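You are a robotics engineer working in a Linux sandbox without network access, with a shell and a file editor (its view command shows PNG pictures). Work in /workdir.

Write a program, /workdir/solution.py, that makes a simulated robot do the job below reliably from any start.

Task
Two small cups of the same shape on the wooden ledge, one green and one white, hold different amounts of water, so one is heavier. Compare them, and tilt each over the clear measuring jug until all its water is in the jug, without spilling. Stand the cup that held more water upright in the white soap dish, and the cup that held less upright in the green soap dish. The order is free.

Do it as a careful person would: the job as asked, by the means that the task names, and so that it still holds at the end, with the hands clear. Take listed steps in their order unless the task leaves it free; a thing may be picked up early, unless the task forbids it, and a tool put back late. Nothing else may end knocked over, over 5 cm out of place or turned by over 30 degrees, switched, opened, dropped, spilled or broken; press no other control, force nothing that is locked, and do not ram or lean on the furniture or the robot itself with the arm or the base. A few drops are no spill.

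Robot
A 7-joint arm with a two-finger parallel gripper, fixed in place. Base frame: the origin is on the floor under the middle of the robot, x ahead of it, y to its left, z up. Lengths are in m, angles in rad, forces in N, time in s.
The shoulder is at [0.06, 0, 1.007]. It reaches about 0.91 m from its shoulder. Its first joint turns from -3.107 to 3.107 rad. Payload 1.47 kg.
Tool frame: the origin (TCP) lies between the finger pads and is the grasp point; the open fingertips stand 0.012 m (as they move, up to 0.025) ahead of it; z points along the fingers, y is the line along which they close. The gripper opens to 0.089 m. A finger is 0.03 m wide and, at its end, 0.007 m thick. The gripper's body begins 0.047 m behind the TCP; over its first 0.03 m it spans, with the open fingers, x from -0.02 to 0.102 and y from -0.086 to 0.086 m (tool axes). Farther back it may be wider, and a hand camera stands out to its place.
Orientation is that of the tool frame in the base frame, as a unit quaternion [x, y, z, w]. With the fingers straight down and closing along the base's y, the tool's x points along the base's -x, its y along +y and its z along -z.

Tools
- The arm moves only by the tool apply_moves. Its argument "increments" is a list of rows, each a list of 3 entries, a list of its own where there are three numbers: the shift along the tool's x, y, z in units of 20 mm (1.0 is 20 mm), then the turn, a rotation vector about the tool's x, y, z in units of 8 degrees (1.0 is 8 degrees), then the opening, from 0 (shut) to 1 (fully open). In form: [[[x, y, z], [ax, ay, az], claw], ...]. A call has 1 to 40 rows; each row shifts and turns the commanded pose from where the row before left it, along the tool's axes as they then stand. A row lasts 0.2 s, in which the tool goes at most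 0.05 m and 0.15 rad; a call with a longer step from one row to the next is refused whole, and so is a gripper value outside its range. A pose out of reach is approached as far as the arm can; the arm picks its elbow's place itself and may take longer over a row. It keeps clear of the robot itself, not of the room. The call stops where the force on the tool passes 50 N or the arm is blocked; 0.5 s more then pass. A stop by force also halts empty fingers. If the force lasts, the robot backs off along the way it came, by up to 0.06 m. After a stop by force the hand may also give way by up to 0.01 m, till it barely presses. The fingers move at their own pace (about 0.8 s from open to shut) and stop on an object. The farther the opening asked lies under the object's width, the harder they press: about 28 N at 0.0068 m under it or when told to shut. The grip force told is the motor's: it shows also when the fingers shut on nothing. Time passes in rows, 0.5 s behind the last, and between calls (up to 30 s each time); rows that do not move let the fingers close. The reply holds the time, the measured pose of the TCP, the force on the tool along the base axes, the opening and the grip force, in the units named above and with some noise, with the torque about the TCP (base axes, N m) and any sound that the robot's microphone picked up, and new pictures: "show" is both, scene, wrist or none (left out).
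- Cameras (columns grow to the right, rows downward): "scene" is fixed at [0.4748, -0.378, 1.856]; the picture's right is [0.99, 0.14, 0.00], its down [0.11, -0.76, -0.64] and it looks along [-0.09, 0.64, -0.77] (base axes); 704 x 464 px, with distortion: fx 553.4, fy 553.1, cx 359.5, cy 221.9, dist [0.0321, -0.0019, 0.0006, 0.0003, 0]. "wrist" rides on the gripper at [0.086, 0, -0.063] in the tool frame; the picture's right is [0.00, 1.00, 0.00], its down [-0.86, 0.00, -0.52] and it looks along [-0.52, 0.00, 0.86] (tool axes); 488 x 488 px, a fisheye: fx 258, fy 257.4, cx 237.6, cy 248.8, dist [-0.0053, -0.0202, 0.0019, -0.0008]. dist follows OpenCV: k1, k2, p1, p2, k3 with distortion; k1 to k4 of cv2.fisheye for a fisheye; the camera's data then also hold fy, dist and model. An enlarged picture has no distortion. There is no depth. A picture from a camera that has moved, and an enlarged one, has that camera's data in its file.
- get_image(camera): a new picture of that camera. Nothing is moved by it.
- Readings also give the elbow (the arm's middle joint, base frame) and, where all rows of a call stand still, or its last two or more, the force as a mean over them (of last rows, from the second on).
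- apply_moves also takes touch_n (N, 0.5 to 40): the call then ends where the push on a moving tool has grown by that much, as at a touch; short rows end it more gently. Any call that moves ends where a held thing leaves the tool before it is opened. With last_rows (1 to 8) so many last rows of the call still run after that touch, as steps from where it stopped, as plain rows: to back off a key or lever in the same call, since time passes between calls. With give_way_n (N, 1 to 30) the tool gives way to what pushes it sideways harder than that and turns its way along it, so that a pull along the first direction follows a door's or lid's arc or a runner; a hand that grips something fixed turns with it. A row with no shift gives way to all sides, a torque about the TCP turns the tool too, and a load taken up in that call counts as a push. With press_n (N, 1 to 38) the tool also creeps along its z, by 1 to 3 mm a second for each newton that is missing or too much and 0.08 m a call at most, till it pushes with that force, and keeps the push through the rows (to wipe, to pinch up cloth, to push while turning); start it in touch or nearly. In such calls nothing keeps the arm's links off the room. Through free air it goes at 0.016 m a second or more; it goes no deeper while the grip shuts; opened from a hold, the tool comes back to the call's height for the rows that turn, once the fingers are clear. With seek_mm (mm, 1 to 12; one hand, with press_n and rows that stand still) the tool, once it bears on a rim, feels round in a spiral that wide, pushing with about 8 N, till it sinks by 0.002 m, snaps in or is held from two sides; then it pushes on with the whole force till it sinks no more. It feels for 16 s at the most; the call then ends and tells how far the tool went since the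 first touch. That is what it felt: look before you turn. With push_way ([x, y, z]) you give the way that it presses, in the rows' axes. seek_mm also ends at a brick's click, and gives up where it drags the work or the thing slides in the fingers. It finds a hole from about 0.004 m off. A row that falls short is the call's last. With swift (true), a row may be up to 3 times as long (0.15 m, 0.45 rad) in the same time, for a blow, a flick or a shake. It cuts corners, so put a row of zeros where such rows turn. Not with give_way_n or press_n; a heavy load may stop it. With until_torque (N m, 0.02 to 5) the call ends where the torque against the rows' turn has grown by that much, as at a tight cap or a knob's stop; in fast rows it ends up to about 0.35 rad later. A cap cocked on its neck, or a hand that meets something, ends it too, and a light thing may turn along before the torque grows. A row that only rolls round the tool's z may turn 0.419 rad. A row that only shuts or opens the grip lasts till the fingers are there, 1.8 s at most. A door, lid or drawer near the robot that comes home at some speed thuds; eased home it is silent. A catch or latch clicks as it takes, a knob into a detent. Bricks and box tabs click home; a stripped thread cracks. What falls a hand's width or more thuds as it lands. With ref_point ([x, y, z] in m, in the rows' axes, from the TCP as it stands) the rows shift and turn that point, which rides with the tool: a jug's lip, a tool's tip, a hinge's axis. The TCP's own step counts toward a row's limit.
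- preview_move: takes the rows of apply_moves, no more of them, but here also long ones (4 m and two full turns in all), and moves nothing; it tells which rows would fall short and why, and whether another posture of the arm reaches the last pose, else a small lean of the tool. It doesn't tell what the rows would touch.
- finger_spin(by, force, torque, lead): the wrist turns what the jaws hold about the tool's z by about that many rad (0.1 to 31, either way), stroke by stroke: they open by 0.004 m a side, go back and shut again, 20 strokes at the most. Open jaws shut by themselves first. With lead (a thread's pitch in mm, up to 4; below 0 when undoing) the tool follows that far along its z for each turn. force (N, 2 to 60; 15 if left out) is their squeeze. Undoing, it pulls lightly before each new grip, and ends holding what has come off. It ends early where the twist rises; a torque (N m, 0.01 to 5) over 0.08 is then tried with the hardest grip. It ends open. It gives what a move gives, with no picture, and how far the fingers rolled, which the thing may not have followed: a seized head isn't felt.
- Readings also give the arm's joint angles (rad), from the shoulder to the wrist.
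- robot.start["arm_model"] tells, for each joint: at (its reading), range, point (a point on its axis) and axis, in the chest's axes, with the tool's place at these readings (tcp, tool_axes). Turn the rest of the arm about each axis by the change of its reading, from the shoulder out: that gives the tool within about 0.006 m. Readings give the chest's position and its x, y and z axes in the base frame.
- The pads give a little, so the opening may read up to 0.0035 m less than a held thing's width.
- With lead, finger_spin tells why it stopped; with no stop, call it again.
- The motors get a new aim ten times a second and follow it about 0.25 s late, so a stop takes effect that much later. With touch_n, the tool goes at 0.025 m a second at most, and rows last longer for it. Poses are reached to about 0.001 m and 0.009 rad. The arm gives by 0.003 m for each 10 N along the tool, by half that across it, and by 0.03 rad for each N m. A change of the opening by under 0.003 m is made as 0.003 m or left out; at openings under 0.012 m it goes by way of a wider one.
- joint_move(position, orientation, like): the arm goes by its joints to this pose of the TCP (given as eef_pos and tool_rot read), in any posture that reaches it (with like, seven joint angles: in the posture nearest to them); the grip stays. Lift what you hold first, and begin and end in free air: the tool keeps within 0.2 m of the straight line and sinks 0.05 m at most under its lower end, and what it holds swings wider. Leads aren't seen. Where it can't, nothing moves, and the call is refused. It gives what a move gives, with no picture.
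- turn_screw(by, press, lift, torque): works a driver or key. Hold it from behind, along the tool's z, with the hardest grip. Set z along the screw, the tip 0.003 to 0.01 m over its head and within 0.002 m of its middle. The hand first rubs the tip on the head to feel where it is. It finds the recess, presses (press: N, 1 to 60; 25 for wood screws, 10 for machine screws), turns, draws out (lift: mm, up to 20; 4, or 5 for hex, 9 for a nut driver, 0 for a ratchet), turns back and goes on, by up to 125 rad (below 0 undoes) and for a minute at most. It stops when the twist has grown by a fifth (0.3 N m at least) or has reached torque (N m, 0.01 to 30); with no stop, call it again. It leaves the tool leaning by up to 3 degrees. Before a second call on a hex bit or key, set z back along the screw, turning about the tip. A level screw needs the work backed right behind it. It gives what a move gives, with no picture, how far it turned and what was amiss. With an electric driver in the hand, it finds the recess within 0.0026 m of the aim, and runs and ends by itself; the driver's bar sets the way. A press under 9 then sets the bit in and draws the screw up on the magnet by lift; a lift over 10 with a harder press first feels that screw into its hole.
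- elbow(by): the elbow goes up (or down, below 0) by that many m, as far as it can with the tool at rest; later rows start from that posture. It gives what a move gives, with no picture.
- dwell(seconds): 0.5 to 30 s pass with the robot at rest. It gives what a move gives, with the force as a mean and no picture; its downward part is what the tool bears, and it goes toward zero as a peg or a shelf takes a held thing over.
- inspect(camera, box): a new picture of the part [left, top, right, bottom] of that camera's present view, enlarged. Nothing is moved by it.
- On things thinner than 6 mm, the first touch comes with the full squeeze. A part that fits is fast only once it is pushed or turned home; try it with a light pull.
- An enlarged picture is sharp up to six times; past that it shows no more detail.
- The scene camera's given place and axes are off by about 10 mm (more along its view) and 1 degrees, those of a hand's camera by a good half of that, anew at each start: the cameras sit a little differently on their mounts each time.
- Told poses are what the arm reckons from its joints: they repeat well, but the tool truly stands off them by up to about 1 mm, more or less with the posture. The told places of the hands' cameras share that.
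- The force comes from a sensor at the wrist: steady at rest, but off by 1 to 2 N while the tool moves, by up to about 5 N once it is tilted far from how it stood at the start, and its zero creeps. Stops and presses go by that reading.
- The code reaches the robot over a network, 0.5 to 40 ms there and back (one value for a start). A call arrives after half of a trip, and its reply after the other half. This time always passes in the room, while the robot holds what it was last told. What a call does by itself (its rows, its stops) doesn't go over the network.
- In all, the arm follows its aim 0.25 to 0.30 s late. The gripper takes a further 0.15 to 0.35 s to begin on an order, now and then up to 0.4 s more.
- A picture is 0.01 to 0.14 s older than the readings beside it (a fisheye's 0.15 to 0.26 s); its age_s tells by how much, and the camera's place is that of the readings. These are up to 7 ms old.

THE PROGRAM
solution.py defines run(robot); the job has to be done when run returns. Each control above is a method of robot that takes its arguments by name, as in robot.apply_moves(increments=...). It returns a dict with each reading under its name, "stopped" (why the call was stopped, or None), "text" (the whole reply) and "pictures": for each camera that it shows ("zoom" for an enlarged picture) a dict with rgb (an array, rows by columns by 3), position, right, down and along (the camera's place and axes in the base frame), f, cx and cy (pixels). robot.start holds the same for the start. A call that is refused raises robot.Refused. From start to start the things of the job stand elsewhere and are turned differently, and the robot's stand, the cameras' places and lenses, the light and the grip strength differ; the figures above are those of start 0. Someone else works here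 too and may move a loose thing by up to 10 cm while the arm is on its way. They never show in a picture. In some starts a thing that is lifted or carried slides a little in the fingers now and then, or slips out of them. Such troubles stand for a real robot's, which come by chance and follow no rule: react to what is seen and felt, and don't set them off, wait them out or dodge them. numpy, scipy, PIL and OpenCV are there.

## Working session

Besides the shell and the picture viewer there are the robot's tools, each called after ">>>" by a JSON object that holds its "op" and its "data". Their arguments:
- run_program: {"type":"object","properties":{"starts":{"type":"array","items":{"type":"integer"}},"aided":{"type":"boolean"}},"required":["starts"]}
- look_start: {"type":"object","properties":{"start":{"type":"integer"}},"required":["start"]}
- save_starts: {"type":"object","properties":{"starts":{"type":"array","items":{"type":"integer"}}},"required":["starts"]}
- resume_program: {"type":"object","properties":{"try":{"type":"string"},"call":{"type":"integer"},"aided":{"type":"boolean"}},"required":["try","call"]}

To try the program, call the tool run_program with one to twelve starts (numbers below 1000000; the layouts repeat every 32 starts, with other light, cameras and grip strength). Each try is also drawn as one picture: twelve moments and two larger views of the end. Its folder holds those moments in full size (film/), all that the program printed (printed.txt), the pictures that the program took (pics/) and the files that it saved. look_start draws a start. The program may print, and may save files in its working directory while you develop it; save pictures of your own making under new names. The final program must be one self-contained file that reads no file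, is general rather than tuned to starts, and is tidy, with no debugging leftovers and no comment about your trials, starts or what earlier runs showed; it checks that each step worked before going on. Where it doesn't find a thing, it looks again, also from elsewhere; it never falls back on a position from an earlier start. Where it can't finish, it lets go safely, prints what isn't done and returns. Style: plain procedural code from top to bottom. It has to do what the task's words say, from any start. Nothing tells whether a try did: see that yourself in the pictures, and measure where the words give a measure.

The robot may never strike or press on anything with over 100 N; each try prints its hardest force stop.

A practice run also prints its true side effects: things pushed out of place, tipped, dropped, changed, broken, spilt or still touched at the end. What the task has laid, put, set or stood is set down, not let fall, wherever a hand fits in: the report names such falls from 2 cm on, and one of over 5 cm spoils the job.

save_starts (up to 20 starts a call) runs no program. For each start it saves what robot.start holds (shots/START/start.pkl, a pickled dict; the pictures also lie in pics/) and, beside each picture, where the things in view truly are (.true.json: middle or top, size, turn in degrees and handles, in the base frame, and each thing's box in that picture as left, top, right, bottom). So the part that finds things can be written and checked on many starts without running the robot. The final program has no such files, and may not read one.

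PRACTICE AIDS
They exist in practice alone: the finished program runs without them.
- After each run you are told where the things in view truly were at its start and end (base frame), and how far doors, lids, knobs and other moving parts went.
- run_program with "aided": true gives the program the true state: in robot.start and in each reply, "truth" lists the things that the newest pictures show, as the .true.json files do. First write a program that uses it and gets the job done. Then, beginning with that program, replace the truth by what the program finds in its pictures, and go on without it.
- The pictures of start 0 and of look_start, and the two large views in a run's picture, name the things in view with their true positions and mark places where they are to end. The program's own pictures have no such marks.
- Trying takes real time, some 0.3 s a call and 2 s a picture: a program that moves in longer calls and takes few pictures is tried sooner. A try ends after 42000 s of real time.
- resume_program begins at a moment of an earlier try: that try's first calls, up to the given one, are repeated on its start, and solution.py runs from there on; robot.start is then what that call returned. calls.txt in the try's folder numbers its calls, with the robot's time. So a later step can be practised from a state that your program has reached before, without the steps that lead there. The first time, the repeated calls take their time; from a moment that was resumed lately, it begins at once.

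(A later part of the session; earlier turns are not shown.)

View /workdir/runs/035_start161/film.png

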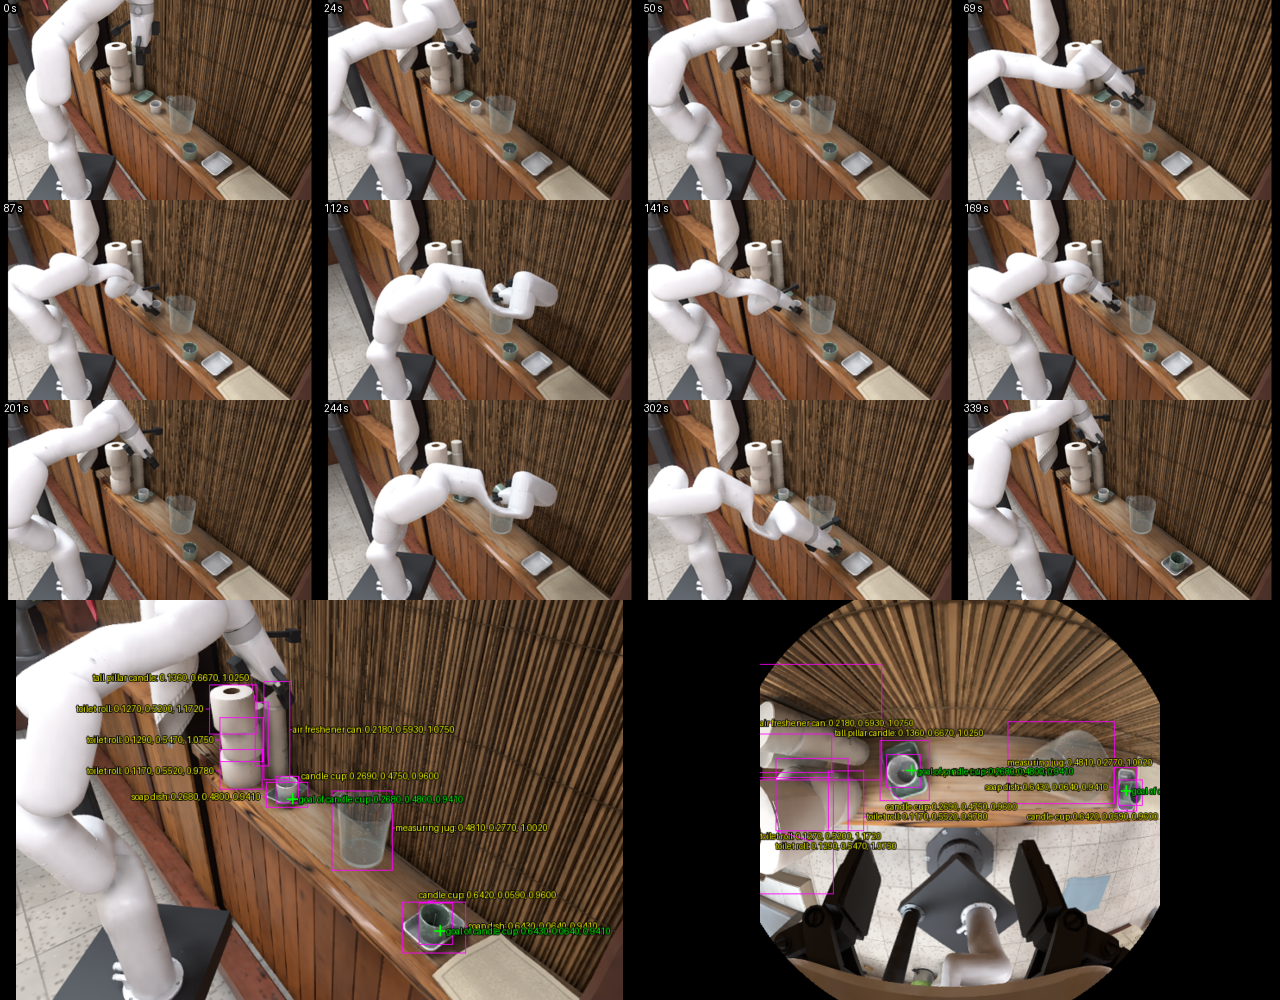

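```bash
cd /workdir && grep -c UNWIND runs/03[45]*/out.txt | grep -v ":0"; grep -B2 -A1 joint_move runs/035_start143/calls.txt | head -12; grep -h UNWIND runs/0[12]*/out.txt | cut -c1-190; grep -n "UNWIND\|RAISE\|> pour\|> pick\|> put_in\|> set_down" runs/035_start143/out.txt | head -20 | cut -c1-170; grep -n "elbow" runs/035_start143/calls.txt | head
```

```text
runs/035_start143/out.txt:13
72 167.3 s elbow
73 170.4 s apply_moves
74 174.3 s joint_move
75 177.8 s apply_moves
--
77 180.1 s apply_moves
78 184.1 s apply_moves
79 187.0 s joint_move
80 189.9 s apply_moves
--
88 208.8 s elbow
89 212.1 s apply_moves
   UNWIND [0.246, -1.066, -0.873, 2.32, -0.848, 0.874, 0.155] -> [-0.614, -0.593, -0.333, 2.372, 0.262, 0.642, -0.648] None
   UNWIND [0.49, -1.164, -0.96, 2.11, -0.635, 1.08, -0.358] -> [-0.262, -0.522, -0.679, 2.133, 0.36, 0.967, -1.094] None
       UNWIND [0.068, -0.724, -0.881, 2.161, 0.019, 0.906, -0.833] -> [-0.262, -0.527, -0.682, 2.15, 0.365, 0.951, -1.091] None
   UNWIND [0.239, -0.892, 0.658, 2.314, -0.145, 1.127, 1.018] -> [0.293, -0.86, 0.63, 2.311, -0.195, 1.136, 1.059] None
       UNWIND [1.056, -0.7, -0.86, 2.155, 0.079, 0.929, -0.901] -> [0.82, -0.557, -0.721, 2.145, 0.323, 0.965, -1.084] None
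   UNWIND [-0.246, -0.52, 1.15, 1.894, -0.265, 1.161, 1.258] -> [-0.131, -0.41, 1.108, 1.885, -0.398, 1.197, 1.354] None
     UNWIND [0.213, -0.707, 0.456, 1.742, 0.349, 1.599, -0.065] -> [1.087, -0.56, 0.066, 1.754, -0.117, 1.541, 0.34] None
   UNWIND [0.241, -0.702, -0.906, 2.204, -0.6, 0.658, 0.093] -> [-0.813, -0.384, -0.066, 2.222, 0.433, 0.597, -0.646] None
   UNWIND [0.356, -0.784, 0.525, 2.417, 0.459, 0.668, -0.141] -> [0.375, -0.777, 0.511, 2.419, 0.438, 0.663, -0.126] None
   UNWIND [-0.007, -0.536, 0.949, 2.026, -0.276, 1.033, 1.138] -> [0.138, -0.447, 0.864, 2.021, -0.405, 1.066, 1.229] None
   UNWIND [1.129, -0.515, -0.97, 2.047, 0.194, 0.859, -0.946] -> [0.812, -0.351, -0.757, 2.032, 0.468, 0.922, -1.136] None
   UNWIND [0.195, -0.754, 0.635, 2.299, -0.199, 0.958, 0.963] -> [0.195, -0.754, 0.635, 2.299, -0.199, 0.958, 0.963] None
   UNWIND [0.178, -0.714, 0.703, 2.297, 0.169, 0.695, 0.384] -> [0.543, -0.571, 0.436, 2.297, -0.239, 0.698, 0.682] None
   UNWIND [0.079, -0.654, 0.759, 2.185, -0.209, 0.956, 1.005] -> [0.079, -0.654, 0.757, 2.185, -0.208, 0.956, 1.004] None
   UNWIND [-0.822, -0.304, 1.028, 1.267, 0.4, 1.778, -0.428] -> [0.578, -0.117, -0.003, 1.29, 0.047, 1.707, -0.192] None
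       UNWIND [1.351, -0.337, -1.159, 1.857, 0.45, 1.11, -1.299] -> [1.353, -0.335, -1.161, 1.857, 0.45, 1.11, -1.299] None
     UNWIND [2.037, -0.672, -1.571, 1.625, -0.375, 0.805, -0.426] -> [-0.59, 0.185, 0.723, 1.62, 0.487, 0.831, -0.941] None
     UNWIND [-0.38, -0.384, 1.028, 1.382, 0.375, 1.506, -0.049] -> [0.972, -0.134, 0.079, 1.398, -0.098, 1.452, 0.25] None
       UNWIND [1.349, -0.314, -1.018, 1.958, 0.307, 0.745, -0.862] -> [0.791, -0.173, -0.553, 1.944, 0.585, 0.813, -1.04] None
   UNWIND [-0.305, -0.56, 1.087, 1.943, -0.236, 1.136, 1.213] -> [-0.14, -0.421, 1.014, 1.932, -0.41, 1.182, 1.34] None
   UNWIND [0.089, -0.606, 0.822, 2.162, -0.112, 0.82, 0.82] -> [0.286, -0.508, 0.689, 2.157, -0.307, 0.848, 0.96] None
       UNWIND [1.457, -0.721, -0.445, 1.943, 0.208, 1.257, -0.733] -> [1.393, -0.702, -0.417, 1.941, 0.255, 1.265, -0.77] None
       UNWIND [1.717, -0.728, -0.654, 1.845, 0.056, 1.265, -0.693] -> [1.0, -0.492, -0.314, 1.813, 0.522, 1.396, -1.042] None
     UNWIND [-0.178, -0.363, 1.388, 1.751, -0.401, 1.211, 1.344] -> [1.101, -0.014, 0.36, 1.712, -0.78, 1.403, 1.581] None
       UNWIND [1.834, -0.672, -0.691, 1.82, 0.023, 1.197, -0.635] -> [1.487, -0.531, -0.536, 1.813, 0.291, 1.232, -0.831] None
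       UNWIND [1.3, -0.546, -0.702, 1.562, -0.257, 1.562, -0.248] -> [0.522, -0.353, -0.295, 1.567, 0.133, 1.538, -0.545] None
       UNWIND [1.293, -0.539, -0.695, 1.557, -0.258, 1.567, -0.243] -> [0.524, -0.353, -0.293, 1.562, 0.124, 1.545, -0.534] None
       UNWIND [1.635, -0.843, -0.536, 1.951, 0.047, 1.292, -0.634] -> [1.0, -0.641, -0.281, 1.92, 0.487, 1.415, -0.991] None
       UNWIND [1.719, -0.803, -0.525, 1.95, 0.002, 1.222, -0.546] -> [1.335, -0.675, -0.37, 1.943, 0.298, 1.262, -0.78] None
       UNWIND [1.798, -0.833, -0.555, 1.948, -0.063, 1.223, -0.499] -> [1.337, -0.668, -0.374, 1.937, 0.302, 1.264, -0.784] None
       UNWIND [1.756, -0.799, -0.55, 1.934, -0.01, 1.234, -0.543] -> [1.356, -0.663, -0.387, 1.925, 0.295, 1.272, -0.784] None
       UNWIND [1.709, -0.771, -0.499, 1.953, 0.037, 1.201, -0.546] -> [1.354, -0.661, -0.346, 1.944, 0.304, 1.243, -0.756] None
   UNWIND [-0.113, -0.709, -0.475, 1.899, 0.009, 1.26, -0.496] -> [-0.377, -0.635, -0.356, 1.894, 0.194, 1.278, -0.642] None
     UNWIND [-1.33, -0.457, 0.941, 2.004, -0.34, 1.005, 1.159] -> [-1.279, -0.428, 0.913, 2.002, -0.387, 1.019, 1.192] None
     UNWIND [-1.325, -0.445, 0.941, 1.991, -0.354, 1.021, 1.168] -> [-1.299, -0.431, 0.925, 1.991, -0.375, 1.026, 1.182] None
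       UNWIND [0.178, -0.323, -1.555, 1.721, 0.417, 1.065, -1.234] -> [-1.037, 0.04, -0.574, 1.689, 0.819, 1.248, -1.466] None
       UNWIND [0.059, -0.38, -1.286, 1.878, 0.168, 0.757, -0.805] -> [-0.588, -0.094, -0.806, 1.848, 0.62, 0.871, -1.091] None
       UNWIND [-0.026, -0.298, -1.248, 1.88, 0.309, 0.771, -0.895] -> [-0.571, -0.101, -0.822, 1.857, 0.618, 0.862, -1.087] None
       UNWIND [0.009, -0.321, -1.267, 1.876, 0.267, 0.768, -0.869] -> [-0.56, -0.098, -0.834, 1.852, 0.618, 0.867, -1.093] None
       UNWIND [-0.014, -0.304, -1.258, 1.876, 0.295, 0.771, -0.885] -> [-0.576, -0.098, -0.82, 1.855, 0.625, 0.866, -1.094] None
       UNWIND [0.017, -0.351, -1.265, 1.888, 0.23, 0.754, -0.846] -> [-0.555, -0.103, -0.838, 1.857, 0.621, 0.862, -1.096] None
   UNWIND [0.161, -0.869, 0.616, 2.402, 0.782, 0.777, -0.463] -> [0.421, -0.761, 0.457, 2.429, 0.508, 0.653, -0.271] None
   UNWIND [0.105, -0.899, 0.644, 2.4, 0.841, 0.806, -0.504] -> [0.424, -0.764, 0.454, 2.438, 0.503, 0.646, -0.267] None
   UNWIND [-0.173, -0.358, 1.119, 1.864, -0.443, 1.173, 1.346] -> [-0.127, -0.326, 1.096, 1.861, -0.482, 1.187, 1.37] None
       UNWIND [1.881, -0.34, -1.56, 1.248, 0.44, 1.763, -1.332] -> [1.927, -0.227, -1.745, 1.232, 0.574, 1.819, -1.412] None
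       UNWIND [1.913, -0.353, -1.583, 1.237, 0.431, 1.766, -1.328] -> [1.96, -0.234, -1.773, 1.227, 0.574, 1.82, -1.412] None
       UNWIND [1.641, 1.342, -2.665, 1.857, 1.166, 1.73, -0.358] -> [1.833, 1.241, -2.583, 1.874, 1.009, 1.557, -0.283] None
       UNWIND [1.682, 1.086, -2.438, 1.785, 1.059, 1.433, -0.351] -> [2.772, 0.506, -2.681, 1.862, 0.014, 0.981, 0.29] None
     UNWIND [2.52, 0.197, -2.454, 2.011, 0.225, 0.506, -0.133] -> [2.52, 0.197, -2.454, 2.011, 0.225, 0.506, -0.133] None
     UNWIND [2.48, 0.049, -2.539, 1.255, 0.353, 1.62, -0.777] -> [3.051, 0.04, -3.079, 1.255, 0.319, 1.613, -0.757] None
   UNWIND [3.051, 0.038, -3.075, 1.258, 0.318, 1.607, -0.756] -> [3.054, 0.037, -3.079, 1.255, 0.316, 1.611, -0.752] None
   UNWIND [2.951, 0.56, -2.395, 1.538, 0.466, 1.567, -0.124] -> [1.011, -0.314, 0.072, 1.56, -0.101, 1.471, 0.284] None
   UNWIND [0.316, -0.881, 0.56, 2.464, 0.48, 0.702, -0.086] -> [0.902, -0.73, 0.124, 2.478, -0.232, 0.646, 0.44] None
   UNWIND [0.492, -0.773, 0.525, 2.321, -0.365, 1.169, 1.208] -> [0.302, -0.866, 0.63, 2.332, -0.204, 1.124, 1.07] None
       UNWIND [0.351, -0.824, 0.431, 1.991, -0.283, 1.401, 0.876] -> [0.415, -0.803, 0.41, 1.988, -0.326, 1.417, 0.916] None
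       UNWIND [1.58, -0.723, -0.517, 1.944, 0.148, 1.208, -0.698] -> [1.077, -0.586, -0.272, 1.92, 0.485, 1.307, -0.955] None
       UNWIND [0.075, -0.935, 0.508, 2.0, -0.072, 1.365, 0.689] -> [0.424, -0.803, 0.405, 1.988, -0.332, 1.421, 0.92] None
       UNWIND [1.593, -0.656, -0.538, 1.908, 0.18, 1.185, -0.719] -> [1.468, -0.614, -0.478, 1.904, 0.271, 1.204, -0.787] None
       UNWIND [1.461, -0.621, -0.653, 1.812, 0.257, 1.346, -0.934] -> [0.925, -0.457, -0.377, 1.789, 0.56, 1.464, -1.162] None
   UNWIND [0.185, -0.956, 0.623, 2.447, 0.286, 0.787, 0.298] -> [0.593, -0.787, 0.353, 2.449, -0.211, 0.775, 0.675] None
       UNWIND [0.351, -0.82, 0.435, 1.984, -0.286, 1.41, 0.881] -> [0.4, -0.805, 0.419, 1.983, -0.319, 1.422, 0.909] None
       UNWIND [1.566, -0.85, -0.429, 2.032, 0.096, 1.23, -0.597] -> [1.351, -0.784, -0.346, 2.025, 0.264, 1.258, -0.733] None
       UNWIND [1.339, -0.796, -0.471, 1.969, 0.237, 1.358, -0.838] -> [0.932, -0.681, -0.304, 1.951, 0.496, 1.456, -1.056] None
       UNWIND [0.087, -0.93, 0.508, 2.0, -0.082, 1.363, 0.707] -> [0.414, -0.805, 0.412, 1.988, -0.328, 1.419, 0.923] None
       UNWIND [1.583, -0.653, -0.532, 1.908, 0.18, 1.185, -0.721] -> [1.452, -0.611, -0.469, 1.904, 0.276, 1.204, -0.792] None
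       UNWIND [1.447, -0.614, -0.648, 1.813, 0.267, 1.344, -0.941] -> [0.929, -0.457, -0.379, 1.791, 0.56, 1.457, -1.161] None
   UNWIND [0.18, -0.958, 0.628, 2.449, 0.291, 0.775, 0.293] -> [0.592, -0.785, 0.356, 2.452, -0.222, 0.764, 0.682] None
       UNWIND [0.351, -0.819, 0.435, 1.986, -0.29, 1.408, 0.88] -> [0.421, -0.798, 0.41, 1.984, -0.335, 1.422, 0.92] None
       UNWIND [1.585, -0.695, -0.508, 1.936, 0.152, 1.19, -0.686] -> [1.396, -0.635, -0.419, 1.929, 0.291, 1.218, -0.792] None
       UNWIND [0.344, -0.829, 0.438, 1.991, -0.284, 1.401, 0.876] -> [0.408, -0.808, 0.415, 1.988, -0.328, 1.415, 0.915] None
       UNWIND [1.587, -0.656, -0.536, 1.911, 0.185, 1.183, -0.728] -> [1.482, -0.62, -0.487, 1.908, 0.264, 1.197, -0.787] None
       UNWIND [1.477, -0.628, -0.663, 1.812, 0.251, 1.344, -0.932] -> [0.927, -0.454, -0.382, 1.785, 0.567, 1.466, -1.169] None
   UNWIND [0.175, -0.963, 0.632, 2.45, 0.295, 0.777, 0.297] -> [0.592, -0.787, 0.354, 2.452, -0.227, 0.766, 0.693] None
       UNWIND [0.387, -0.799, 0.419, 1.972, -0.307, 1.428, 0.899] -> [0.428, -0.785, 0.403, 1.97, -0.333, 1.436, 0.923] None
       UNWIND [1.574, -0.679, -0.506, 1.925, 0.162, 1.197, -0.696] -> [1.391, -0.621, -0.419, 1.918, 0.293, 1.223, -0.796] None
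       UNWIND [1.384, -0.625, -0.579, 1.845, 0.297, 1.353, -0.932] -> [1.358, -0.614, -0.569, 1.843, 0.312, 1.36, -0.948] None
       UNWIND [1.384, -0.555, -0.784, 1.693, 0.312, 1.504, -1.098] -> [0.902, -0.377, -0.546, 1.67, 0.567, 1.616, -1.292] None
   UNWIND [0.288, -0.932, 0.56, 2.468, 0.346, 0.756, 0.134] -> [0.826, -0.771, 0.185, 2.471, -0.291, 0.745, 0.618] None
       UNWIND [1.148, -0.77, -0.913, 2.161, -0.038, 0.918, -0.826] -> [0.831, -0.555, -0.735, 2.152, 0.319, 0.956, -1.096] None
       UNWIND [0.136, -0.906, 0.497, 1.995, -0.12, 1.375, 0.735] -> [0.421, -0.799, 0.41, 1.984, -0.328, 1.426, 0.92] None
   UNWIND [2.251, -0.906, -1.492, 1.237, -0.129, 1.923, -1.55] -> [-0.545, -0.07, 0.724, 1.869, 0.845, 1.422, -1.822] the force on the tool passed its limit at 63 N (the readings are from af
     UNWIND [-1.126, -0.545, 0.932, 2.122, 0.855, 0.672, -0.595] -> [0.721, -0.374, -0.648, 2.159, -0.463, 0.527, 0.318] None
     UNWIND [1.096, -0.276, -0.948, 1.382, 0.04, 1.578, -0.658] -> [0.435, -0.148, -0.482, 1.374, 0.253, 1.604, -0.801] None
       UNWIND [0.393, -0.887, 0.497, 2.482, 0.208, 0.712, 0.246] -> [0.815, -0.768, 0.192, 2.477, -0.297, 0.726, 0.627] None
       UNWIND [0.508, -0.771, 0.375, 1.979, -0.384, 1.449, 0.972] -> [0.433, -0.794, 0.403, 1.983, -0.333, 1.428, 0.929] None
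       UNWIND [1.559, -0.815, -0.478, 1.99, 0.106, 1.253, -0.653] -> [1.038, -0.674, -0.253, 1.97, 0.466, 1.353, -0.944] None
       UNWIND [0.106, -0.913, 0.508, 1.983, -0.099, 1.388, 0.719] -> [0.414, -0.794, 0.415, 1.97, -0.325, 1.438, 0.92] None
       UNWIND [1.564, -0.658, -0.695, 1.801, 0.18, 1.344, -0.883] -> [0.922, -0.443, -0.379, 1.772, 0.559, 1.478, -1.168] None
   UNWIND [0.185, -0.948, 0.625, 2.438, 0.283, 0.798, 0.307] -> [0.592, -0.782, 0.356, 2.443, -0.209, 0.784, 0.681] None
       UNWIND [0.342, -0.82, 0.438, 1.981, -0.279, 1.414, 0.876] -> [0.41, -0.798, 0.414, 1.979, -0.325, 1.429, 0.918] None
       UNWIND [1.592, -0.714, -0.651, 1.854, 0.129, 1.307, -0.798] -> [0.949, -0.499, -0.344, 1.82, 0.531, 1.44, -1.107] None
       UNWIND [0.089, -0.916, 0.51, 1.981, -0.089, 1.386, 0.709] -> [0.417, -0.791, 0.412, 1.97, -0.332, 1.44, 0.922] None
       UNWIND [1.571, -0.672, -0.696, 1.812, 0.173, 1.34, -0.866] -> [0.915, -0.45, -0.374, 1.78, 0.559, 1.48, -1.159] None
   UNWIND [0.183, -0.953, 0.625, 2.445, 0.286, 0.789, 0.302] -> [0.592, -0.787, 0.354, 2.45, -0.213, 0.775, 0.682] None
       UNWIND [0.361, -0.808, 0.429, 1.976, -0.291, 1.421, 0.885] -> [0.419, -0.789, 0.408, 1.974, -0.33, 1.433, 0.92] None
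       UNWIND [1.566, -0.721, -0.482, 1.953, 0.147, 1.21, -0.668] -> [1.356, -0.658, -0.386, 1.946, 0.298, 1.241, -0.787] None
       UNWIND [1.339, -0.658, -0.546, 1.866, 0.288, 1.372, -0.929] -> [1.339, -0.656, -0.545, 1.866, 0.288, 1.37, -0.929] None
       UNWIND [0.293, -0.833, 0.449, 1.979, -0.236, 1.405, 0.84] -> [0.428, -0.789, 0.405, 1.974, -0.328, 1.431, 0.92] None
       UNWIND [1.574, -0.644, -0.532, 1.897, 0.187, 1.201, -0.73] -> [1.438, -0.6, -0.466, 1.894, 0.283, 1.22, -0.801] None
   UNWIND [-1.386, 0.115, 1.396, 1.702, -0.908, 1.234, 1.45] -> [0.073, 0.017, -0.145, 1.721, -0.785, 1.148, 1.391] None
       UNWIND [0.417, -1.155, -0.871, 2.267, -0.976, 1.0, 0.251] -> [-0.59, -0.579, -0.309, 2.339, 0.26, 0.663, -0.62] None
       UNWIND [-0.133, -0.593, 0.761, 1.735, -0.147, 1.297, 0.817] -> [0.166, -0.466, 0.63, 1.726, -0.361, 1.34, 0.97] None
   UNWIND [-0.113, -0.707, -0.476, 1.894, 0.009, 1.265, -0.499] -> [-0.382, -0.632, -0.354, 1.888, 0.197, 1.285, -0.646] None
   UNWIND [-0.463, -0.246, -1.073, 1.836, 0.572, 1.286, -1.494] -> [-0.466, -0.25, -1.07, 1.838, 0.569, 1.285, -1.492] None
       UNWIND [0.199, -0.887, -0.646, 1.883, -0.084, 1.342, -0.607] -> [-0.398, -0.625, -0.452, 1.868, 0.382, 1.412, -0.986] None
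       UNWIND [-0.241, -0.4, -1.035, 1.48, 0.431, 1.74, -1.333] -> [-0.634, -0.222, -0.857, 1.456, 0.63, 1.843, -1.485] None
   UNWIND [-1.946, -0.805, 1.04, 2.014, 0.037, 1.124, 1.0] -> [-1.73, -0.583, 0.974, 2.007, -0.25, 1.152, 1.22] None
       UNWIND [-1.682, -0.545, 0.951, 2.009, -0.3, 1.157, 1.258] -> [-1.663, -0.531, 0.941, 2.009, -0.319, 1.161, 1.272] None
       UNWIND [-0.225, -0.354, -0.922, 1.531, 0.466, 1.609, -1.253] -> [-0.225, -0.354, -0.922, 1.532, 0.466, 1.607, -1.251] None
       UNWIND [0.3, -0.279, -1.637, 1.257, 0.51, 1.789, -1.384] -> [0.394, -0.178, -1.855, 1.244, 0.63, 1.845, -1.454] None
       UNWIND [0.658, 0.801, -2.532, 1.747, 1.384, 2.176, -1.485] -> [1.555, 0.511, -2.817, 1.794, 0.934, 1.663, -1.292] None
       UNWIND [1.545, 0.482, -2.765, 1.765, 0.939, 1.627, -1.269] -> [2.025, 0.435, -3.051, 1.791, 0.756, 1.475, -1.159] None
   UNWIND [0.754, 1.257, -2.129, 1.89, 0.545, 1.375, 0.709] -> [1.674, 0.281, -2.281, 1.887, -0.569, 1.391, 1.569] None
     UNWIND [1.728, 0.506, -2.834, 1.684, 0.284, 1.529, -0.281] -> [-0.846, -0.468, -0.017, 1.691, 0.03, 1.491, -0.077] None
       UNWIND [-0.012, -0.499, -0.859, 1.641, 0.304, 1.428, -1.038] -> [-0.585, -0.302, -0.548, 1.616, 0.595, 1.546, -1.241] None
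       UNWIND [-1.487, -0.675, 0.738, 2.232, -0.105, 0.827, 0.798] -> [-1.29, -0.581, 0.606, 2.224, -0.304, 0.859, 0.942] None
       UNWIND [-0.131, -0.489, -0.981, 1.534, 0.333, 1.642, -1.211] -> [-0.344, -0.36, -0.92, 1.52, 0.483, 1.703, -1.325] None
       UNWIND [-0.091, -0.478, -1.213, 1.883, 0.244, 0.997, -1.112] -> [-0.375, -0.248, -1.075, 1.862, 0.546, 1.087, -1.312] None
       UNWIND [-0.279, -0.449, -1.037, 1.988, 0.251, 0.857, -0.967] -> [-0.531, -0.314, -0.869, 1.977, 0.469, 0.909, -1.117] None
     UNWIND [0.086, 0.873, -2.018, 1.946, 1.279, 1.052, -0.785] -> [-1.866, -0.197, 0.414, 2.047, 0.202, 0.508, -0.171] None
   UNWIND [-2.061, -0.74, 0.59, 1.648, 0.688, 1.717, -0.499] -> [-0.717, -0.468, -0.007, 1.691, -0.024, 1.484, 0.054] None
       UNWIND [0.391, -0.752, -1.173, 1.312, -0.045, 1.681, -1.031] -> [-1.445, 0.052, -0.246, 1.246, 0.833, 1.965, -1.581] None
       UNWIND [0.25, -0.257, -1.627, 1.269, 0.539, 1.813, -1.412] -> [0.435, -0.119, -1.981, 1.253, 0.7, 1.894, -1.504] None
       UNWIND [0.602, 0.791, -2.587, 1.766, 1.342, 2.262, -1.573] -> [1.332, 0.567, -2.803, 1.805, 0.997, 1.833, -1.408] None
       UNWIND [1.319, 0.553, -2.704, 1.78, 1.028, 1.761, -1.346] -> [1.539, 0.511, -2.812, 1.792, 0.937, 1.669, -1.295] None
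       UNWIND [1.098, 0.403, -2.766, 1.665, 0.967, 1.946, -1.55] -> [1.1, 0.403, -2.766, 1.665, 0.967, 1.946, -1.55] None
       UNWIND [1.143, 0.602, -2.632, 1.768, 1.11, 1.855, -1.389] -> [1.85, 0.475, -2.985, 1.805, 0.817, 1.567, -1.225] None
       UNWIND [1.702, 0.576, -2.918, 1.857, 0.892, 1.649, -1.253] -> [1.702, 0.572, -2.918, 1.854, 0.892, 1.651, -1.25] None
       UNWIND [1.538, 0.513, -2.81, 1.792, 0.937, 1.665, -1.295] -> [1.539, 0.513, -2.81, 1.794, 0.937, 1.665, -1.295] None
       UNWIND [0.942, 0.166, -2.691, 1.459, 0.887, 1.997, -1.623] -> [0.942, 0.166, -2.691, 1.459, 0.887, 1.997, -1.621] None
       UNWIND [1.028, 0.644, -2.592, 1.768, 1.171, 1.915, -1.417] -> [1.415, 0.538, -2.747, 1.787, 0.991, 1.719, -1.328] None
       UNWIND [1.424, 0.62, -2.789, 1.843, 1.011, 1.77, -1.321] -> [1.625, 0.586, -2.878, 1.855, 0.925, 1.679, -1.271] None
       UNWIND [1.552, 0.51, -2.819, 1.789, 0.932, 1.665, -1.29] -> [1.553, 0.51, -2.819, 1.791, 0.932, 1.665, -1.292] None
   UNWIND [1.007, 0.002, -2.62, 1.7, 0.782, 1.449, -1.632] -> [1.007, 0.002, -2.62, 1.702, 0.782, 1.449, -1.632] None
     UNWIND [0.73, 0.26, -2.456, 1.415, 0.511, 1.637, -0.834] -> [-1.059, -0.206, -0.358, 1.44, 0.187, 1.536, -0.618] None
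       UNWIND [1.609, -0.358, -1.25, 1.401, 0.435, 1.686, -1.304] -> [0.876, -0.065, -0.853, 1.368, 0.764, 1.857, -1.51] None
     UNWIND [2.47, 0.401, -2.466, 2.173, 0.422, 0.518, -0.223] -> [2.128, 0.0, -1.312, 0.597, -0.026, 1.756, 0.009] None 
     UNWIND [0.78, -0.604, -1.991, 1.223, -0.021, 1.23, -0.969] -> [-0.363, 0.054, -0.513, 0.506, 0.094, 1.801, -0.028] None 
     UNWIND [1.957, 1.491, -2.445, 1.756, 0.895, 1.995, 0.503] -> [1.492, 0.37, -2.244, 0.456, 1.456, 2.054, -0.251] None 
       UNWIND [0.538, 0.29, -2.114, -0.08, 2.354, 2.389, -0.007] -> [1.105, 0.353, -2.384, 0.264, 2.011, 2.143, -0.145] None 
     UNWIND [2.046, 1.693, -2.452, 1.843, 0.826, 1.836, 0.546] -> [1.288, 0.367, -2.297, 0.358, 1.723, 2.114, -0.202] None 
       UNWIND [1.7, 1.166, -2.862, 1.642, 1.281, 2.496, -1.026] -> [1.351, 0.391, -2.375, 0.41, 1.723, 2.122, -0.229] None 
     UNWIND [2.047, 1.688, -2.449, 1.841, 0.82, 1.836, 0.539] -> [1.885, 0.243, -1.92, 0.545, 0.78, 1.873, -0.206] None 
       UNWIND [2.92, 0.766, -2.74, 1.763, 0.546, 1.7, -0.48] -> [1.665, 0.026, -0.939, 0.569, 0.063, 1.775, -0.017] None 
27:   > pick_up (white cup) t 90.9
34:   > pour (white cup) t 105.1
36:     RAISE_ELBOW [-0.735, -0.421, 1.482, 1.798, -0.22, 0.864, 0.998] -> [-0.721, -0.206, 1.593, 1.78, -0.522, 0.937, 1.189] None laden
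37:     RAISE_ELBOW [-1.098, -0.51, 1.78, 1.546, -0.253, 1.232, 1.335] -> [-1.253, -0.342, 2.072, 1.534, -0.478, 1.293, 1.473] None laden
38:     RAISE_ELBOW [-1.531, -0.642, 2.087, 1.175, -0.227, 1.642, 1.59] -> [-1.761, -0.506, 2.527, 1.159, -0.478, 1.707, 1.73] None laden
49:   RAISE_ELBOW [-1.368, -0.372, 2.19, 1.4, -0.466, 1.393, 1.452] -> [-1.588, -0.298, 2.503, 1.391, -0.597, 1.442, 1.524] None 
53:   > set_down (white cup,[0.447 0.475 0.931]) t 150.8
57:     RAISE_ELBOW [-1.398, 0.325, 2.566, 1.567, -0.6, 1.196, 0.599] -> [-1.398, 0.325, 2.566, 1.567, -0.6, 1.196, 0.599] None 
58:     UNWIND [-1.36, -0.037, 2.347, 1.749, -0.557, 0.82, 0.918] -> [-1.326, 0.007, 2.121, 0.602, -0.007, 1.751, 0.0] None 
63:   > pick_up (white cup) t 180.1
69:       UNWIND [-1.173, -0.112, 1.981, 1.203, 0.084, 1.461, 0.056] -> [-1.124, -0.002, 1.908, 0.595, 0.0, 1.759, -0.005] None 
70:       RAISE_ELBOW [-1.073, 0.414, 2.398, 1.564, -0.819, 1.29, 0.74] -> [-1.288, 0.351, 2.512, 1.576, -0.7, 1.223, 0.681] None 
74:         RAISE_ELBOW [-1.3, 0.351, 2.519, 1.574, -0.688, 1.223, 0.682] -> [-1.682, 0.288, 2.772, 1.59, -0.52, 1.15, 0.592] None 
75:         UNWIND [-1.276, -0.049, 2.281, 1.744, -0.639, 0.855, 1.056] -> [-1.557, 0.017, 2.381, 0.618, -0.031, 1.745, 0.007] None 
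76:         RAISE_ELBOW [-1.464, -0.024, 2.19, 0.571, 0.059, 1.77, -0.012] -> [-1.464, -0.023, 2.192, 0.572, 0.058, 1.77, -0.01] None 
77:         UNWIND [-1.426, -0.07, 2.286, 1.197, 0.017, 1.466, 0.084] -> [-1.438, -0.014, 2.189, 0.585, 0.037, 1.763, -0.005] None 
78:         RAISE_ELBOW [-1.148, 0.154, 2.299, 1.096, -0.304, 1.557, 0.25] -> [-1.148, 0.152, 2.299, 1.094, -0.305, 1.557, 0.25] None 
80:         RAISE_ELBOW [-1.14, 0.154, 2.292, 1.093, -0.304, 1.559, 0.243] -> [-1.14, 0.154, 2.292, 1.093, -0.304, 1.559, 0.243] None 
81:         RAISE_ELBOW [-1.117, 0.026, 1.976, 0.613, -0.068, 1.749, 0.021] -> [-1.115, 0.028, 1.976, 0.614, -0.07, 1.749, 0.023] None 
82:         UNWIND [-1.18, -0.124, 2.101, 1.201, 0.037, 1.445, 0.162] -> [-1.119, 0.01, 1.943, 0.606, -0.037, 1.752, 0.012] None 
46:46 111.8 s elbow
48:48 115.1 s elbow
50:50 118.4 s elbow
60:60 138.8 s elbow
72:72 167.3 s elbow
81:81 190.9 s elbow
88:88 208.8 s elbow
94:94 224.2 s elbow
97:97 230.6 s elbow
101:101 236.9 s elbow
```

```bash
cd /workdir && wc -l src/*.py && cat src/a_head.py src/b_move.py
```

```text
  123 src/a_head.py
  218 src/b_move.py
  174 src/c_see.py
  222 src/d_find.py
  301 src/e_job.py
 1038 total
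"""Compare the water in two cups, pour both into the jug and stand each in its soap dish."""
import cv2
import numpy as np
from scipy import ndimage, optimize
from scipy.spatial.transform import Rotation

UP = np.array([0.0, 0.0, 1.0])
DEG = np.pi / 180

# Sizes of the things, in metres.
CUP_R, CUP_H, CUP_MOUTH_R, CUP_FLOOR_R, CUP_DEPTH = 0.0298, 0.053, 0.0267, 0.0226, 0.046
JUG_R, JUG_H, JUG_SPOUT, JUG_HANDLE, JUG_TAPER = 0.0605, 0.145, 0.073, 0.101, 0.08
DISH_L, DISH_W, DISH_H, DISH_FLOOR = 0.110, 0.079, 0.022, 0.004
LEDGE_H, LEDGE_DEPTH, LEDGE_SLIT = 0.93, 0.2, 0.004

# How far the wrist's bend lies behind the TCP and beside the tool's axis, and at most from the shoulder.
WRIST_BACK, WRIST_ASIDE, WRIST_REACH = 0.247, 0.076, 0.65

# How a cup is held: fingers slanting down by PITCH, camera on top, the TCP so high over the cup's foot.
# The low grip is the safer one; with the high grip the fingertips clear the rim of a dish.
PITCH = 45 * DEG
LOW_GRIP, HIGH_GRIP = 0.032, 0.046
SPAN = 0.089
OPEN, SHUT, LOOSE, AJAR = 0.86, 0.5, 0.8, 0.35

# Heights of the TCP over the ledge, and its least distance from the wall on the way.
SURVEY_H, CARRY_H, HOVER_H = 0.36, 0.225, 0.10
WALL_ROOM = 0.06

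# How high a cup is held over a spot before it is set down, and on a short way that is free.
LIFT = 0.042

# The room that the hand should have beside the things; it may come that much nearer to the wall.
SPARE = 0.006

# A thing that is seen farther than this from its noted place has been moved.
MOVED = 0.007

CUPS = ("green cup", "white cup")
DISHES = ("green dish", "white dish")
JUG = "clear jug"


# ---------------------------------------------------------------- geometry

def heading(yaw):
    return np.array([np.cos(yaw), np.sin(yaw), 0.0])


def turned(vector):
    return Rotation.from_rotvec(vector).as_matrix()


def wrapped(angle):
    return (angle + np.pi) % (2 * np.pi) - np.pi


def apart(one, other):
    """The level distance between places."""
    return np.linalg.norm(one[..., :2] - other[..., :2], axis=-1)


def combinations(*ranges):
    return np.stack(np.meshgrid(*ranges), axis=-1).reshape(-1, len(ranges))


def tool_axes(yaw, pitch):
    """The tool's axes when it points towards yaw and down by pitch, with the camera on top."""
    z = heading(yaw) * np.cos(pitch) - UP * np.sin(pitch)
    x = heading(yaw) * np.sin(pitch) + UP * np.cos(pitch)
    return np.column_stack([x, np.cross(z, x), z])


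def tool_pose(s):
    reading = s["reading"]
    return np.array(reading["eef_pos"]), Rotation.from_quat(reading["tool_rot"]).as_matrix()


def tool_angles(s, axes):
    """The yaw (within half a turn of the wall's direction) and the pitch of the tool with these axes."""
    yaw = s["facing"] + wrapped(np.arctan2(axes[0, 1], -axes[1, 1]) - s["facing"])
    return np.array([yaw, np.arctan2(-axes[2, 2], axes[2, 0])])


def wrist_bend(s, place, axes):
    """About where the wrist's bend lies for a pose of the tool, with the elbow up."""
    back = place - WRIST_BACK * axes[:, 2]
    aside = axes[:, :2] @ axes[:, :2].T @ (s["shoulder"] + 0.28 * UP - back)
    return back + WRIST_ASIDE * aside / np.linalg.norm(aside)


def bearing(s, point):
    """The direction in which a point lies from the shoulder."""
    return np.arctan2(point[1] - s["shoulder"][1], point[0] - s["shoulder"][0])


def leftwards(s):
    """The direction along the wall, to the left of one who faces it."""
    return heading(s["facing"] + 90 * DEG)


def foot(s, name):
    """The point of the ledge under the middle of a thing."""
    return np.array([*s["things"][name][:2], s["top"]])


def row_middle(s):
    return np.mean([foot(s, name) for name in s["things"]], axis=0)


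def off_wall(s, place, room):
    """A place, drawn back as far as it takes to leave some room to the wall."""
    ahead = heading(s["facing"])
    return place - max(place @ ahead + room - s["wall"], 0) * ahead


def holding_pose(s, rim, yaw):
    """The tool's pose that has the held cup upright, with the middle of its rim at a point."""
    x, z, pitch = s["held"]
    axes = tool_axes(yaw, pitch)
    return rim - axes @ [x, 0.0, z], axes


# ---------------------------------------------------------------- moving

def call(s, control, **arguments):
    """Use one of the robot's controls and keep its reply; tell whether it was neither refused nor stopped."""
    try:
        s["reading"] = control(**arguments)
    except s["robot"].Refused:
        return False
    return not s["reading"]["stopped"]


def follow(s, path, **options):
    """Take the tool through a list of poses; tell whether it got to the last one."""
    for first in range(0, len(path), 40):
        place, axes = tool_pose(s)
        rows = []
        for next_place, next_axes in path[first:first + 40]:
            shift = axes.T @ (next_place - place)
            turn = Rotation.from_matrix(axes.T @ next_axes).as_rotvec()
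            rows.append([(shift / 0.02).tolist(), (turn / (8 * DEG)).tolist(), s["claw"]])
            place, axes = next_place, next_axes
        if not call(s, s["robot"].apply_moves, increments=rows, **options):
            return False
    place, axes = tool_pose(s)
    return (np.linalg.norm(place - path[-1][0]) < 0.005
            and Rotation.from_matrix(axes.T @ path[-1][1]).magnitude() < 0.04)


def shares(count, eased=True):
    """The shares of a way that are done after each of a little more than so many rows."""
    even = np.linspace(0, 1, int(count) + 3)[1:]
    return (1 - np.cos(np.pi * even)) / 2 if eased else even


def straight(start, end, step, eased=True):
    """Poses along the straight way between two poses, on average a step apart."""
    turn = Rotation.from_matrix(start[1].T @ end[1]).as_rotvec()
    count = max(np.linalg.norm(end[0] - start[0]) / step, np.linalg.norm(turn) / 0.07)
    return [(start[0] + k * (end[0] - start[0]), start[1] @ turned(k * turn)) for k in shares(count, eased)]


def go(s, place, axes, step=0.015, **options):
    path = straight(tool_pose(s), (place, axes), step, eased="touch_n" not in options)
    return follow(s, path, **options)


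def rise(s):
    """Go up to the carrying height; once over the cups, also draw back from the wall."""
    place, axes = tool_pose(s)
    for height, room in ((HOVER_H, 0), (CARRY_H, WALL_ROOM)):
        if place[2] < s["top"] + height - 0.01:
            go(s, off_wall(s, np.array([*place[:2], s["top"] + height]), room), axes, 0.01)


def set_claw(s, claw):
    s["claw"] = claw
    s["reading"] = s["robot"].apply_moves(increments=[[[0, 0, 0], [0, 0, 0], claw]] * 2)


def raise_elbow(s, leeway):
    """Raise the elbow if it has swung aside, about the line from shoulder to wrist, by more than an angle."""
    line = wrist_bend(s, *tool_pose(s)) - s["shoulder"]
    now, upright = np.cross(line, [s["reading"]["elbow"] - s["shoulder"], UP])
    if now @ upright < np.cos(leeway) * np.linalg.norm(now) * np.linalg.norm(upright):
        call(s, s["robot"].elbow, by=0.2)


def glide(s, place, axes):
    """Go straight to a pose with the fingers' line level, in short legs after which the elbow is kept up."""
    here, axes_here = tool_pose(s)
    angles = tool_angles(s, axes_here)
    shift, swing = place - here, tool_angles(s, axes) - angles
    count = max(np.linalg.norm(shift) / (0.013 if s["laden"] else 0.02), np.linalg.norm(swing) / 0.07)
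    legs = 1 + int((apart(place, here) + WRIST_BACK * np.cos(PITCH) * abs(swing[0])) / 0.15)
    for leg in range(legs):
        parts = (leg + shares(count / legs)) / legs
        arrived = follow(s, [(here + k * shift, tool_axes(*angles + k * swing)) for k in parts])
        if s["reading"]["stopped"]:
            return False
        raise_elbow(s, 15 * DEG)
    return arrived


def unwind(s):
    """Turn the first and the third joint back, with the upper arm upright, as that hardly moves the hand."""
    if glide(s, s["shoulder"] + 0.41 * heading(s["facing"]) + 0.5 * UP, tool_axes(s["facing"], PITCH)):
        raise_elbow(s, 5 * DEG)
        if abs(s["reading"]["joint angles"][1]) < 0.15:
            call(s, s["robot"].joint_move, position=s["reading"]["eef_pos"], orientation=s["reading"]["tool_rot"],
                 like=[float(s["facing"]), 0.0, 0.0, 0.6, 0.0, 1.76, 0.0])


def travel(s, place, axes):
    """Go to a pose high over the things; with an empty hand, first undo a wound-up shoulder."""
    for _ in range(2):
        if s["held"] is None and abs(s["reading"]["joint angles"][2]) > 1.3:
            unwind(s)
        if glide(s, place, axes):
            return True
        if s["reading"]["stopped"]:
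            break
    return False


# ---------------------------------------------------------------- keeping clear

def hand_balls(opening):
    """The hand and its camera as balls (x, y, z, radius) in the tool's frame."""
    wide = (opening - 0.058) / 0.031
    pad, tip = opening / 2, 0.022 - 0.010 * wide
    half = [(x, pad + 0.006, tip - back, 0.009) for x in (-0.009, 0.009) for back in (0.007, 0.02, 0.033)]
    half += [(x, pad + 0.013, tip - 0.045, 0.011) for x in (-0.007, 0.007)]
    half += [(x, 0.058 + 0.013 * wide, -0.038 - 0.013 * wide, 0.012) for x in (-0.005, 0.005)]
    half += [(0, 0.068 + 0.009 * wide, -0.054 - 0.013 * wide, 0.011), (0, 0.056, -0.072, 0.013),
             (0, 0.030, -0.068, 0.027), (0, 0.024, -0.095, 0.031), (0, 0.013, -0.125, 0.037),
             (0.092, 0.005, -0.078, 0.018)]
    middle = [(0, 0, -0.068, 0.027), (-0.04, 0, -0.092, 0.024), (-0.04, 0, -0.112, 0.024),
              (0.06, 0, -0.103, 0.015),
              (0, 0, -0.165, 0.05), (0, 0, -0.21, 0.047), (0, 0, -0.255, 0.052)]
    return np.array(half + [(x, -y, z, r) for x, y, z, r in half] + middle)


def posts(s, but, height):
    """What stands higher than a height over the ledge, as upright cones (x, y, radius at the top, height, taper)."""
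    cup = [(0, 0, CUP_R, CUP_H + DISH_FLOOR, 0)]
    dish = [(x, y, 0.02, DISH_H, 0) for x in np.linspace(0.02 - DISH_L / 2, DISH_L / 2 - 0.02, 5)
            for y in (0.02 - DISH_W / 2, 0, DISH_W / 2 - 0.02) if height < DISH_H]
    jug = [(0, 0, JUG_R, JUG_H, JUG_TAPER), (0.014 - JUG_SPOUT, 0, 0.015, JUG_H, 0.3)]
    jug += [(reach, 0, 0.015, JUG_H - 0.008, 0) for reach in (JUG_R + 0.008, JUG_HANDLE - 0.012)]
    cones = [(*(foot(s, name) + turned(pose[2] * UP) @ [x, y, 0])[:2], *shape)
             for name, pose in s["things"].items() if name != but
             for x, y, *shape in (cup if name in CUPS else dish if name in DISHES else jug)]
    return np.array(cones + s["tall"])


def gaps(s, poses, opening, but):
    """The least distances of hand and wrist, over some poses, to the wall, the things and the end of the reach."""
    balls = hand_balls(opening)
    wrists = np.array([wrist_bend(s, *pose) for pose in poses])
    middles = np.vstack([place + balls[:, :3] @ axes.T for place, axes in poses] + [wrists])
    radii = np.append(np.tile(balls[:, 3], len(poses)), np.full(len(poses), 0.065))
    things = posts(s, but, np.min(middles[:, 2] - radii) - s["top"])
    above = middles[:, 2:] - s["top"] - things[:, 3]
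    beside = apart(middles[:, None], things) - things[:, 2] - things[:, 4] * np.minimum(above, 0)
    away = np.where((beside > 0) & (above > 0), np.hypot(beside, above), np.maximum(beside, above))
    return np.array([np.min(s["wall"] - middles @ heading(s["facing"]) - radii),
                     np.min(away - radii[:, None]),
                     WRIST_REACH - np.linalg.norm(wrists - s["shoulder"], axis=1).max()])


def freest(s, choices, ways, dislikes, opening, but):
    """The choice whose way (a list of poses) is least crowded, and the room that it leaves."""
    rooms = np.array([gaps(s, poses, opening, but) for poses in ways])
    best = np.argmin(np.sum(np.exp(-rooms / 0.008), axis=1) + dislikes)
    return choices[best], min(rooms[best, 0] + SPARE, rooms[best, 1])


def freest_yaw(s, place, pitch, claw, cup):
    """The hand's best heading for going straight down to a place, and the room that it leaves."""
    yaws = s["facing"] + np.arange(-90, 91, 5) * DEG
    points = np.linspace(place, [*place[:2], s["top"] + CARRY_H], 13)
    ways = [[(point, tool_axes(yaw, pitch)) for point in points] for yaw in yaws]
    return freest(s, yaws, ways, 0.1 * wrapped(yaws - bearing(s, place)) ** 2, claw * SPAN, cup)


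def freest_grip(s, cup):
    """The grip for a cup (low while it holds water, if there is room), the hand's heading and the room left."""
    for grip in (HIGH_GRIP,) if cup in s["poured"] else (LOW_GRIP, HIGH_GRIP):
        yaw, room = freest_yaw(s, foot(s, cup) + grip * UP, PITCH, OPEN, cup)
        if room > SPARE / 2:
            break
    return grip, yaw, room


def free_spots(s, cup):
    """Spots of the ledge with room for the held cup, near to where it stood; the best first."""
    back = off_wall(s, s["middle"] + LEDGE_DEPTH * heading(s["facing"]), 0)
    offsets = combinations(np.arange(-0.2, 0.21, 0.015), np.arange(-0.135, -0.05, 0.015))
    spots = np.array([*back[:2], s["top"]]) + offsets @ [leftwards(s), heading(s["facing"])]
    things = posts(s, cup, 0)
    rooms = np.min(apart(spots[:, None], things) - things[:, 2], axis=1) - CUP_R
    order = np.argsort(0.1 * apart(spots, foot(s, cup)) - np.minimum(rooms, 0.04))
    return spots[order[rooms[order] > SPARE]]


def level_way(s, cup, place, axes):
    """Whether the straight way to a pose is about level, and free for the hand and the cup in it."""
    way, things = straight(tool_pose(s), (place, axes), 0.005), posts(s, cup, DISH_H)
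    rooms = [np.min(apart(point, things) - things[:, 2]) - CUP_R for point, _ in way]
    return abs(place[2] - way[0][0][2]) < 0.02 and min(*rooms, *gaps(s, way, 2 * CUP_R, cup)) > SPARE


def pouring_poses(s, plan, tilts):
    """The tool's poses that tilt the held cup about its lip, low over the jug's mouth."""
    towards, skew, inset = plan
    way = heading(towards)
    lip = foot(s, JUG) + JUG_H * UP + 0.016 * way - inset * heading(s["facing"])
    offset, axes = holding_pose(s, -CUP_R * way, towards + skew)
    poses = []
    for tilt in tilts:
        over = np.interp(tilt / DEG, [0, 20, 35, 60, 85, 110], [0.072, 0.048, 0.032, 0.022, 0.022, 0.032])
        tip = turned(np.cross(UP, way) * tilt)
        poses.append((lip + over * UP + tip @ offset, tip @ axes))
    return poses


def freest_pour(s, cup):
    """The best way of pouring (direction, skew of the hand, inset from the wall), and the room that it leaves."""
    plans = np.array([(s["facing"] + side * angle * DEG, -side * skew * DEG, inset)
                      for side in (-1, 1) for angle in (70, 80, 90, 100, 110, 120)
                      for skew in (0, 8, 16) for inset in (0.0, 0.007, 0.014)])
    ways = [pouring_poses(s, plan, np.linspace(0, 110, 8) * DEG) for plan in plans]
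    towards, skews, insets = plans.T
    swings = np.abs(towards - tool_angles(s, tool_pose(s)[1])[0])
    dislikes = 0.08 * (skews / (16 * DEG)) ** 2 + 0.08 * (insets / 0.014) ** 2 + 0.005 * swings
    return freest(s, plans, ways, dislikes, 2 * CUP_R, cup)
```

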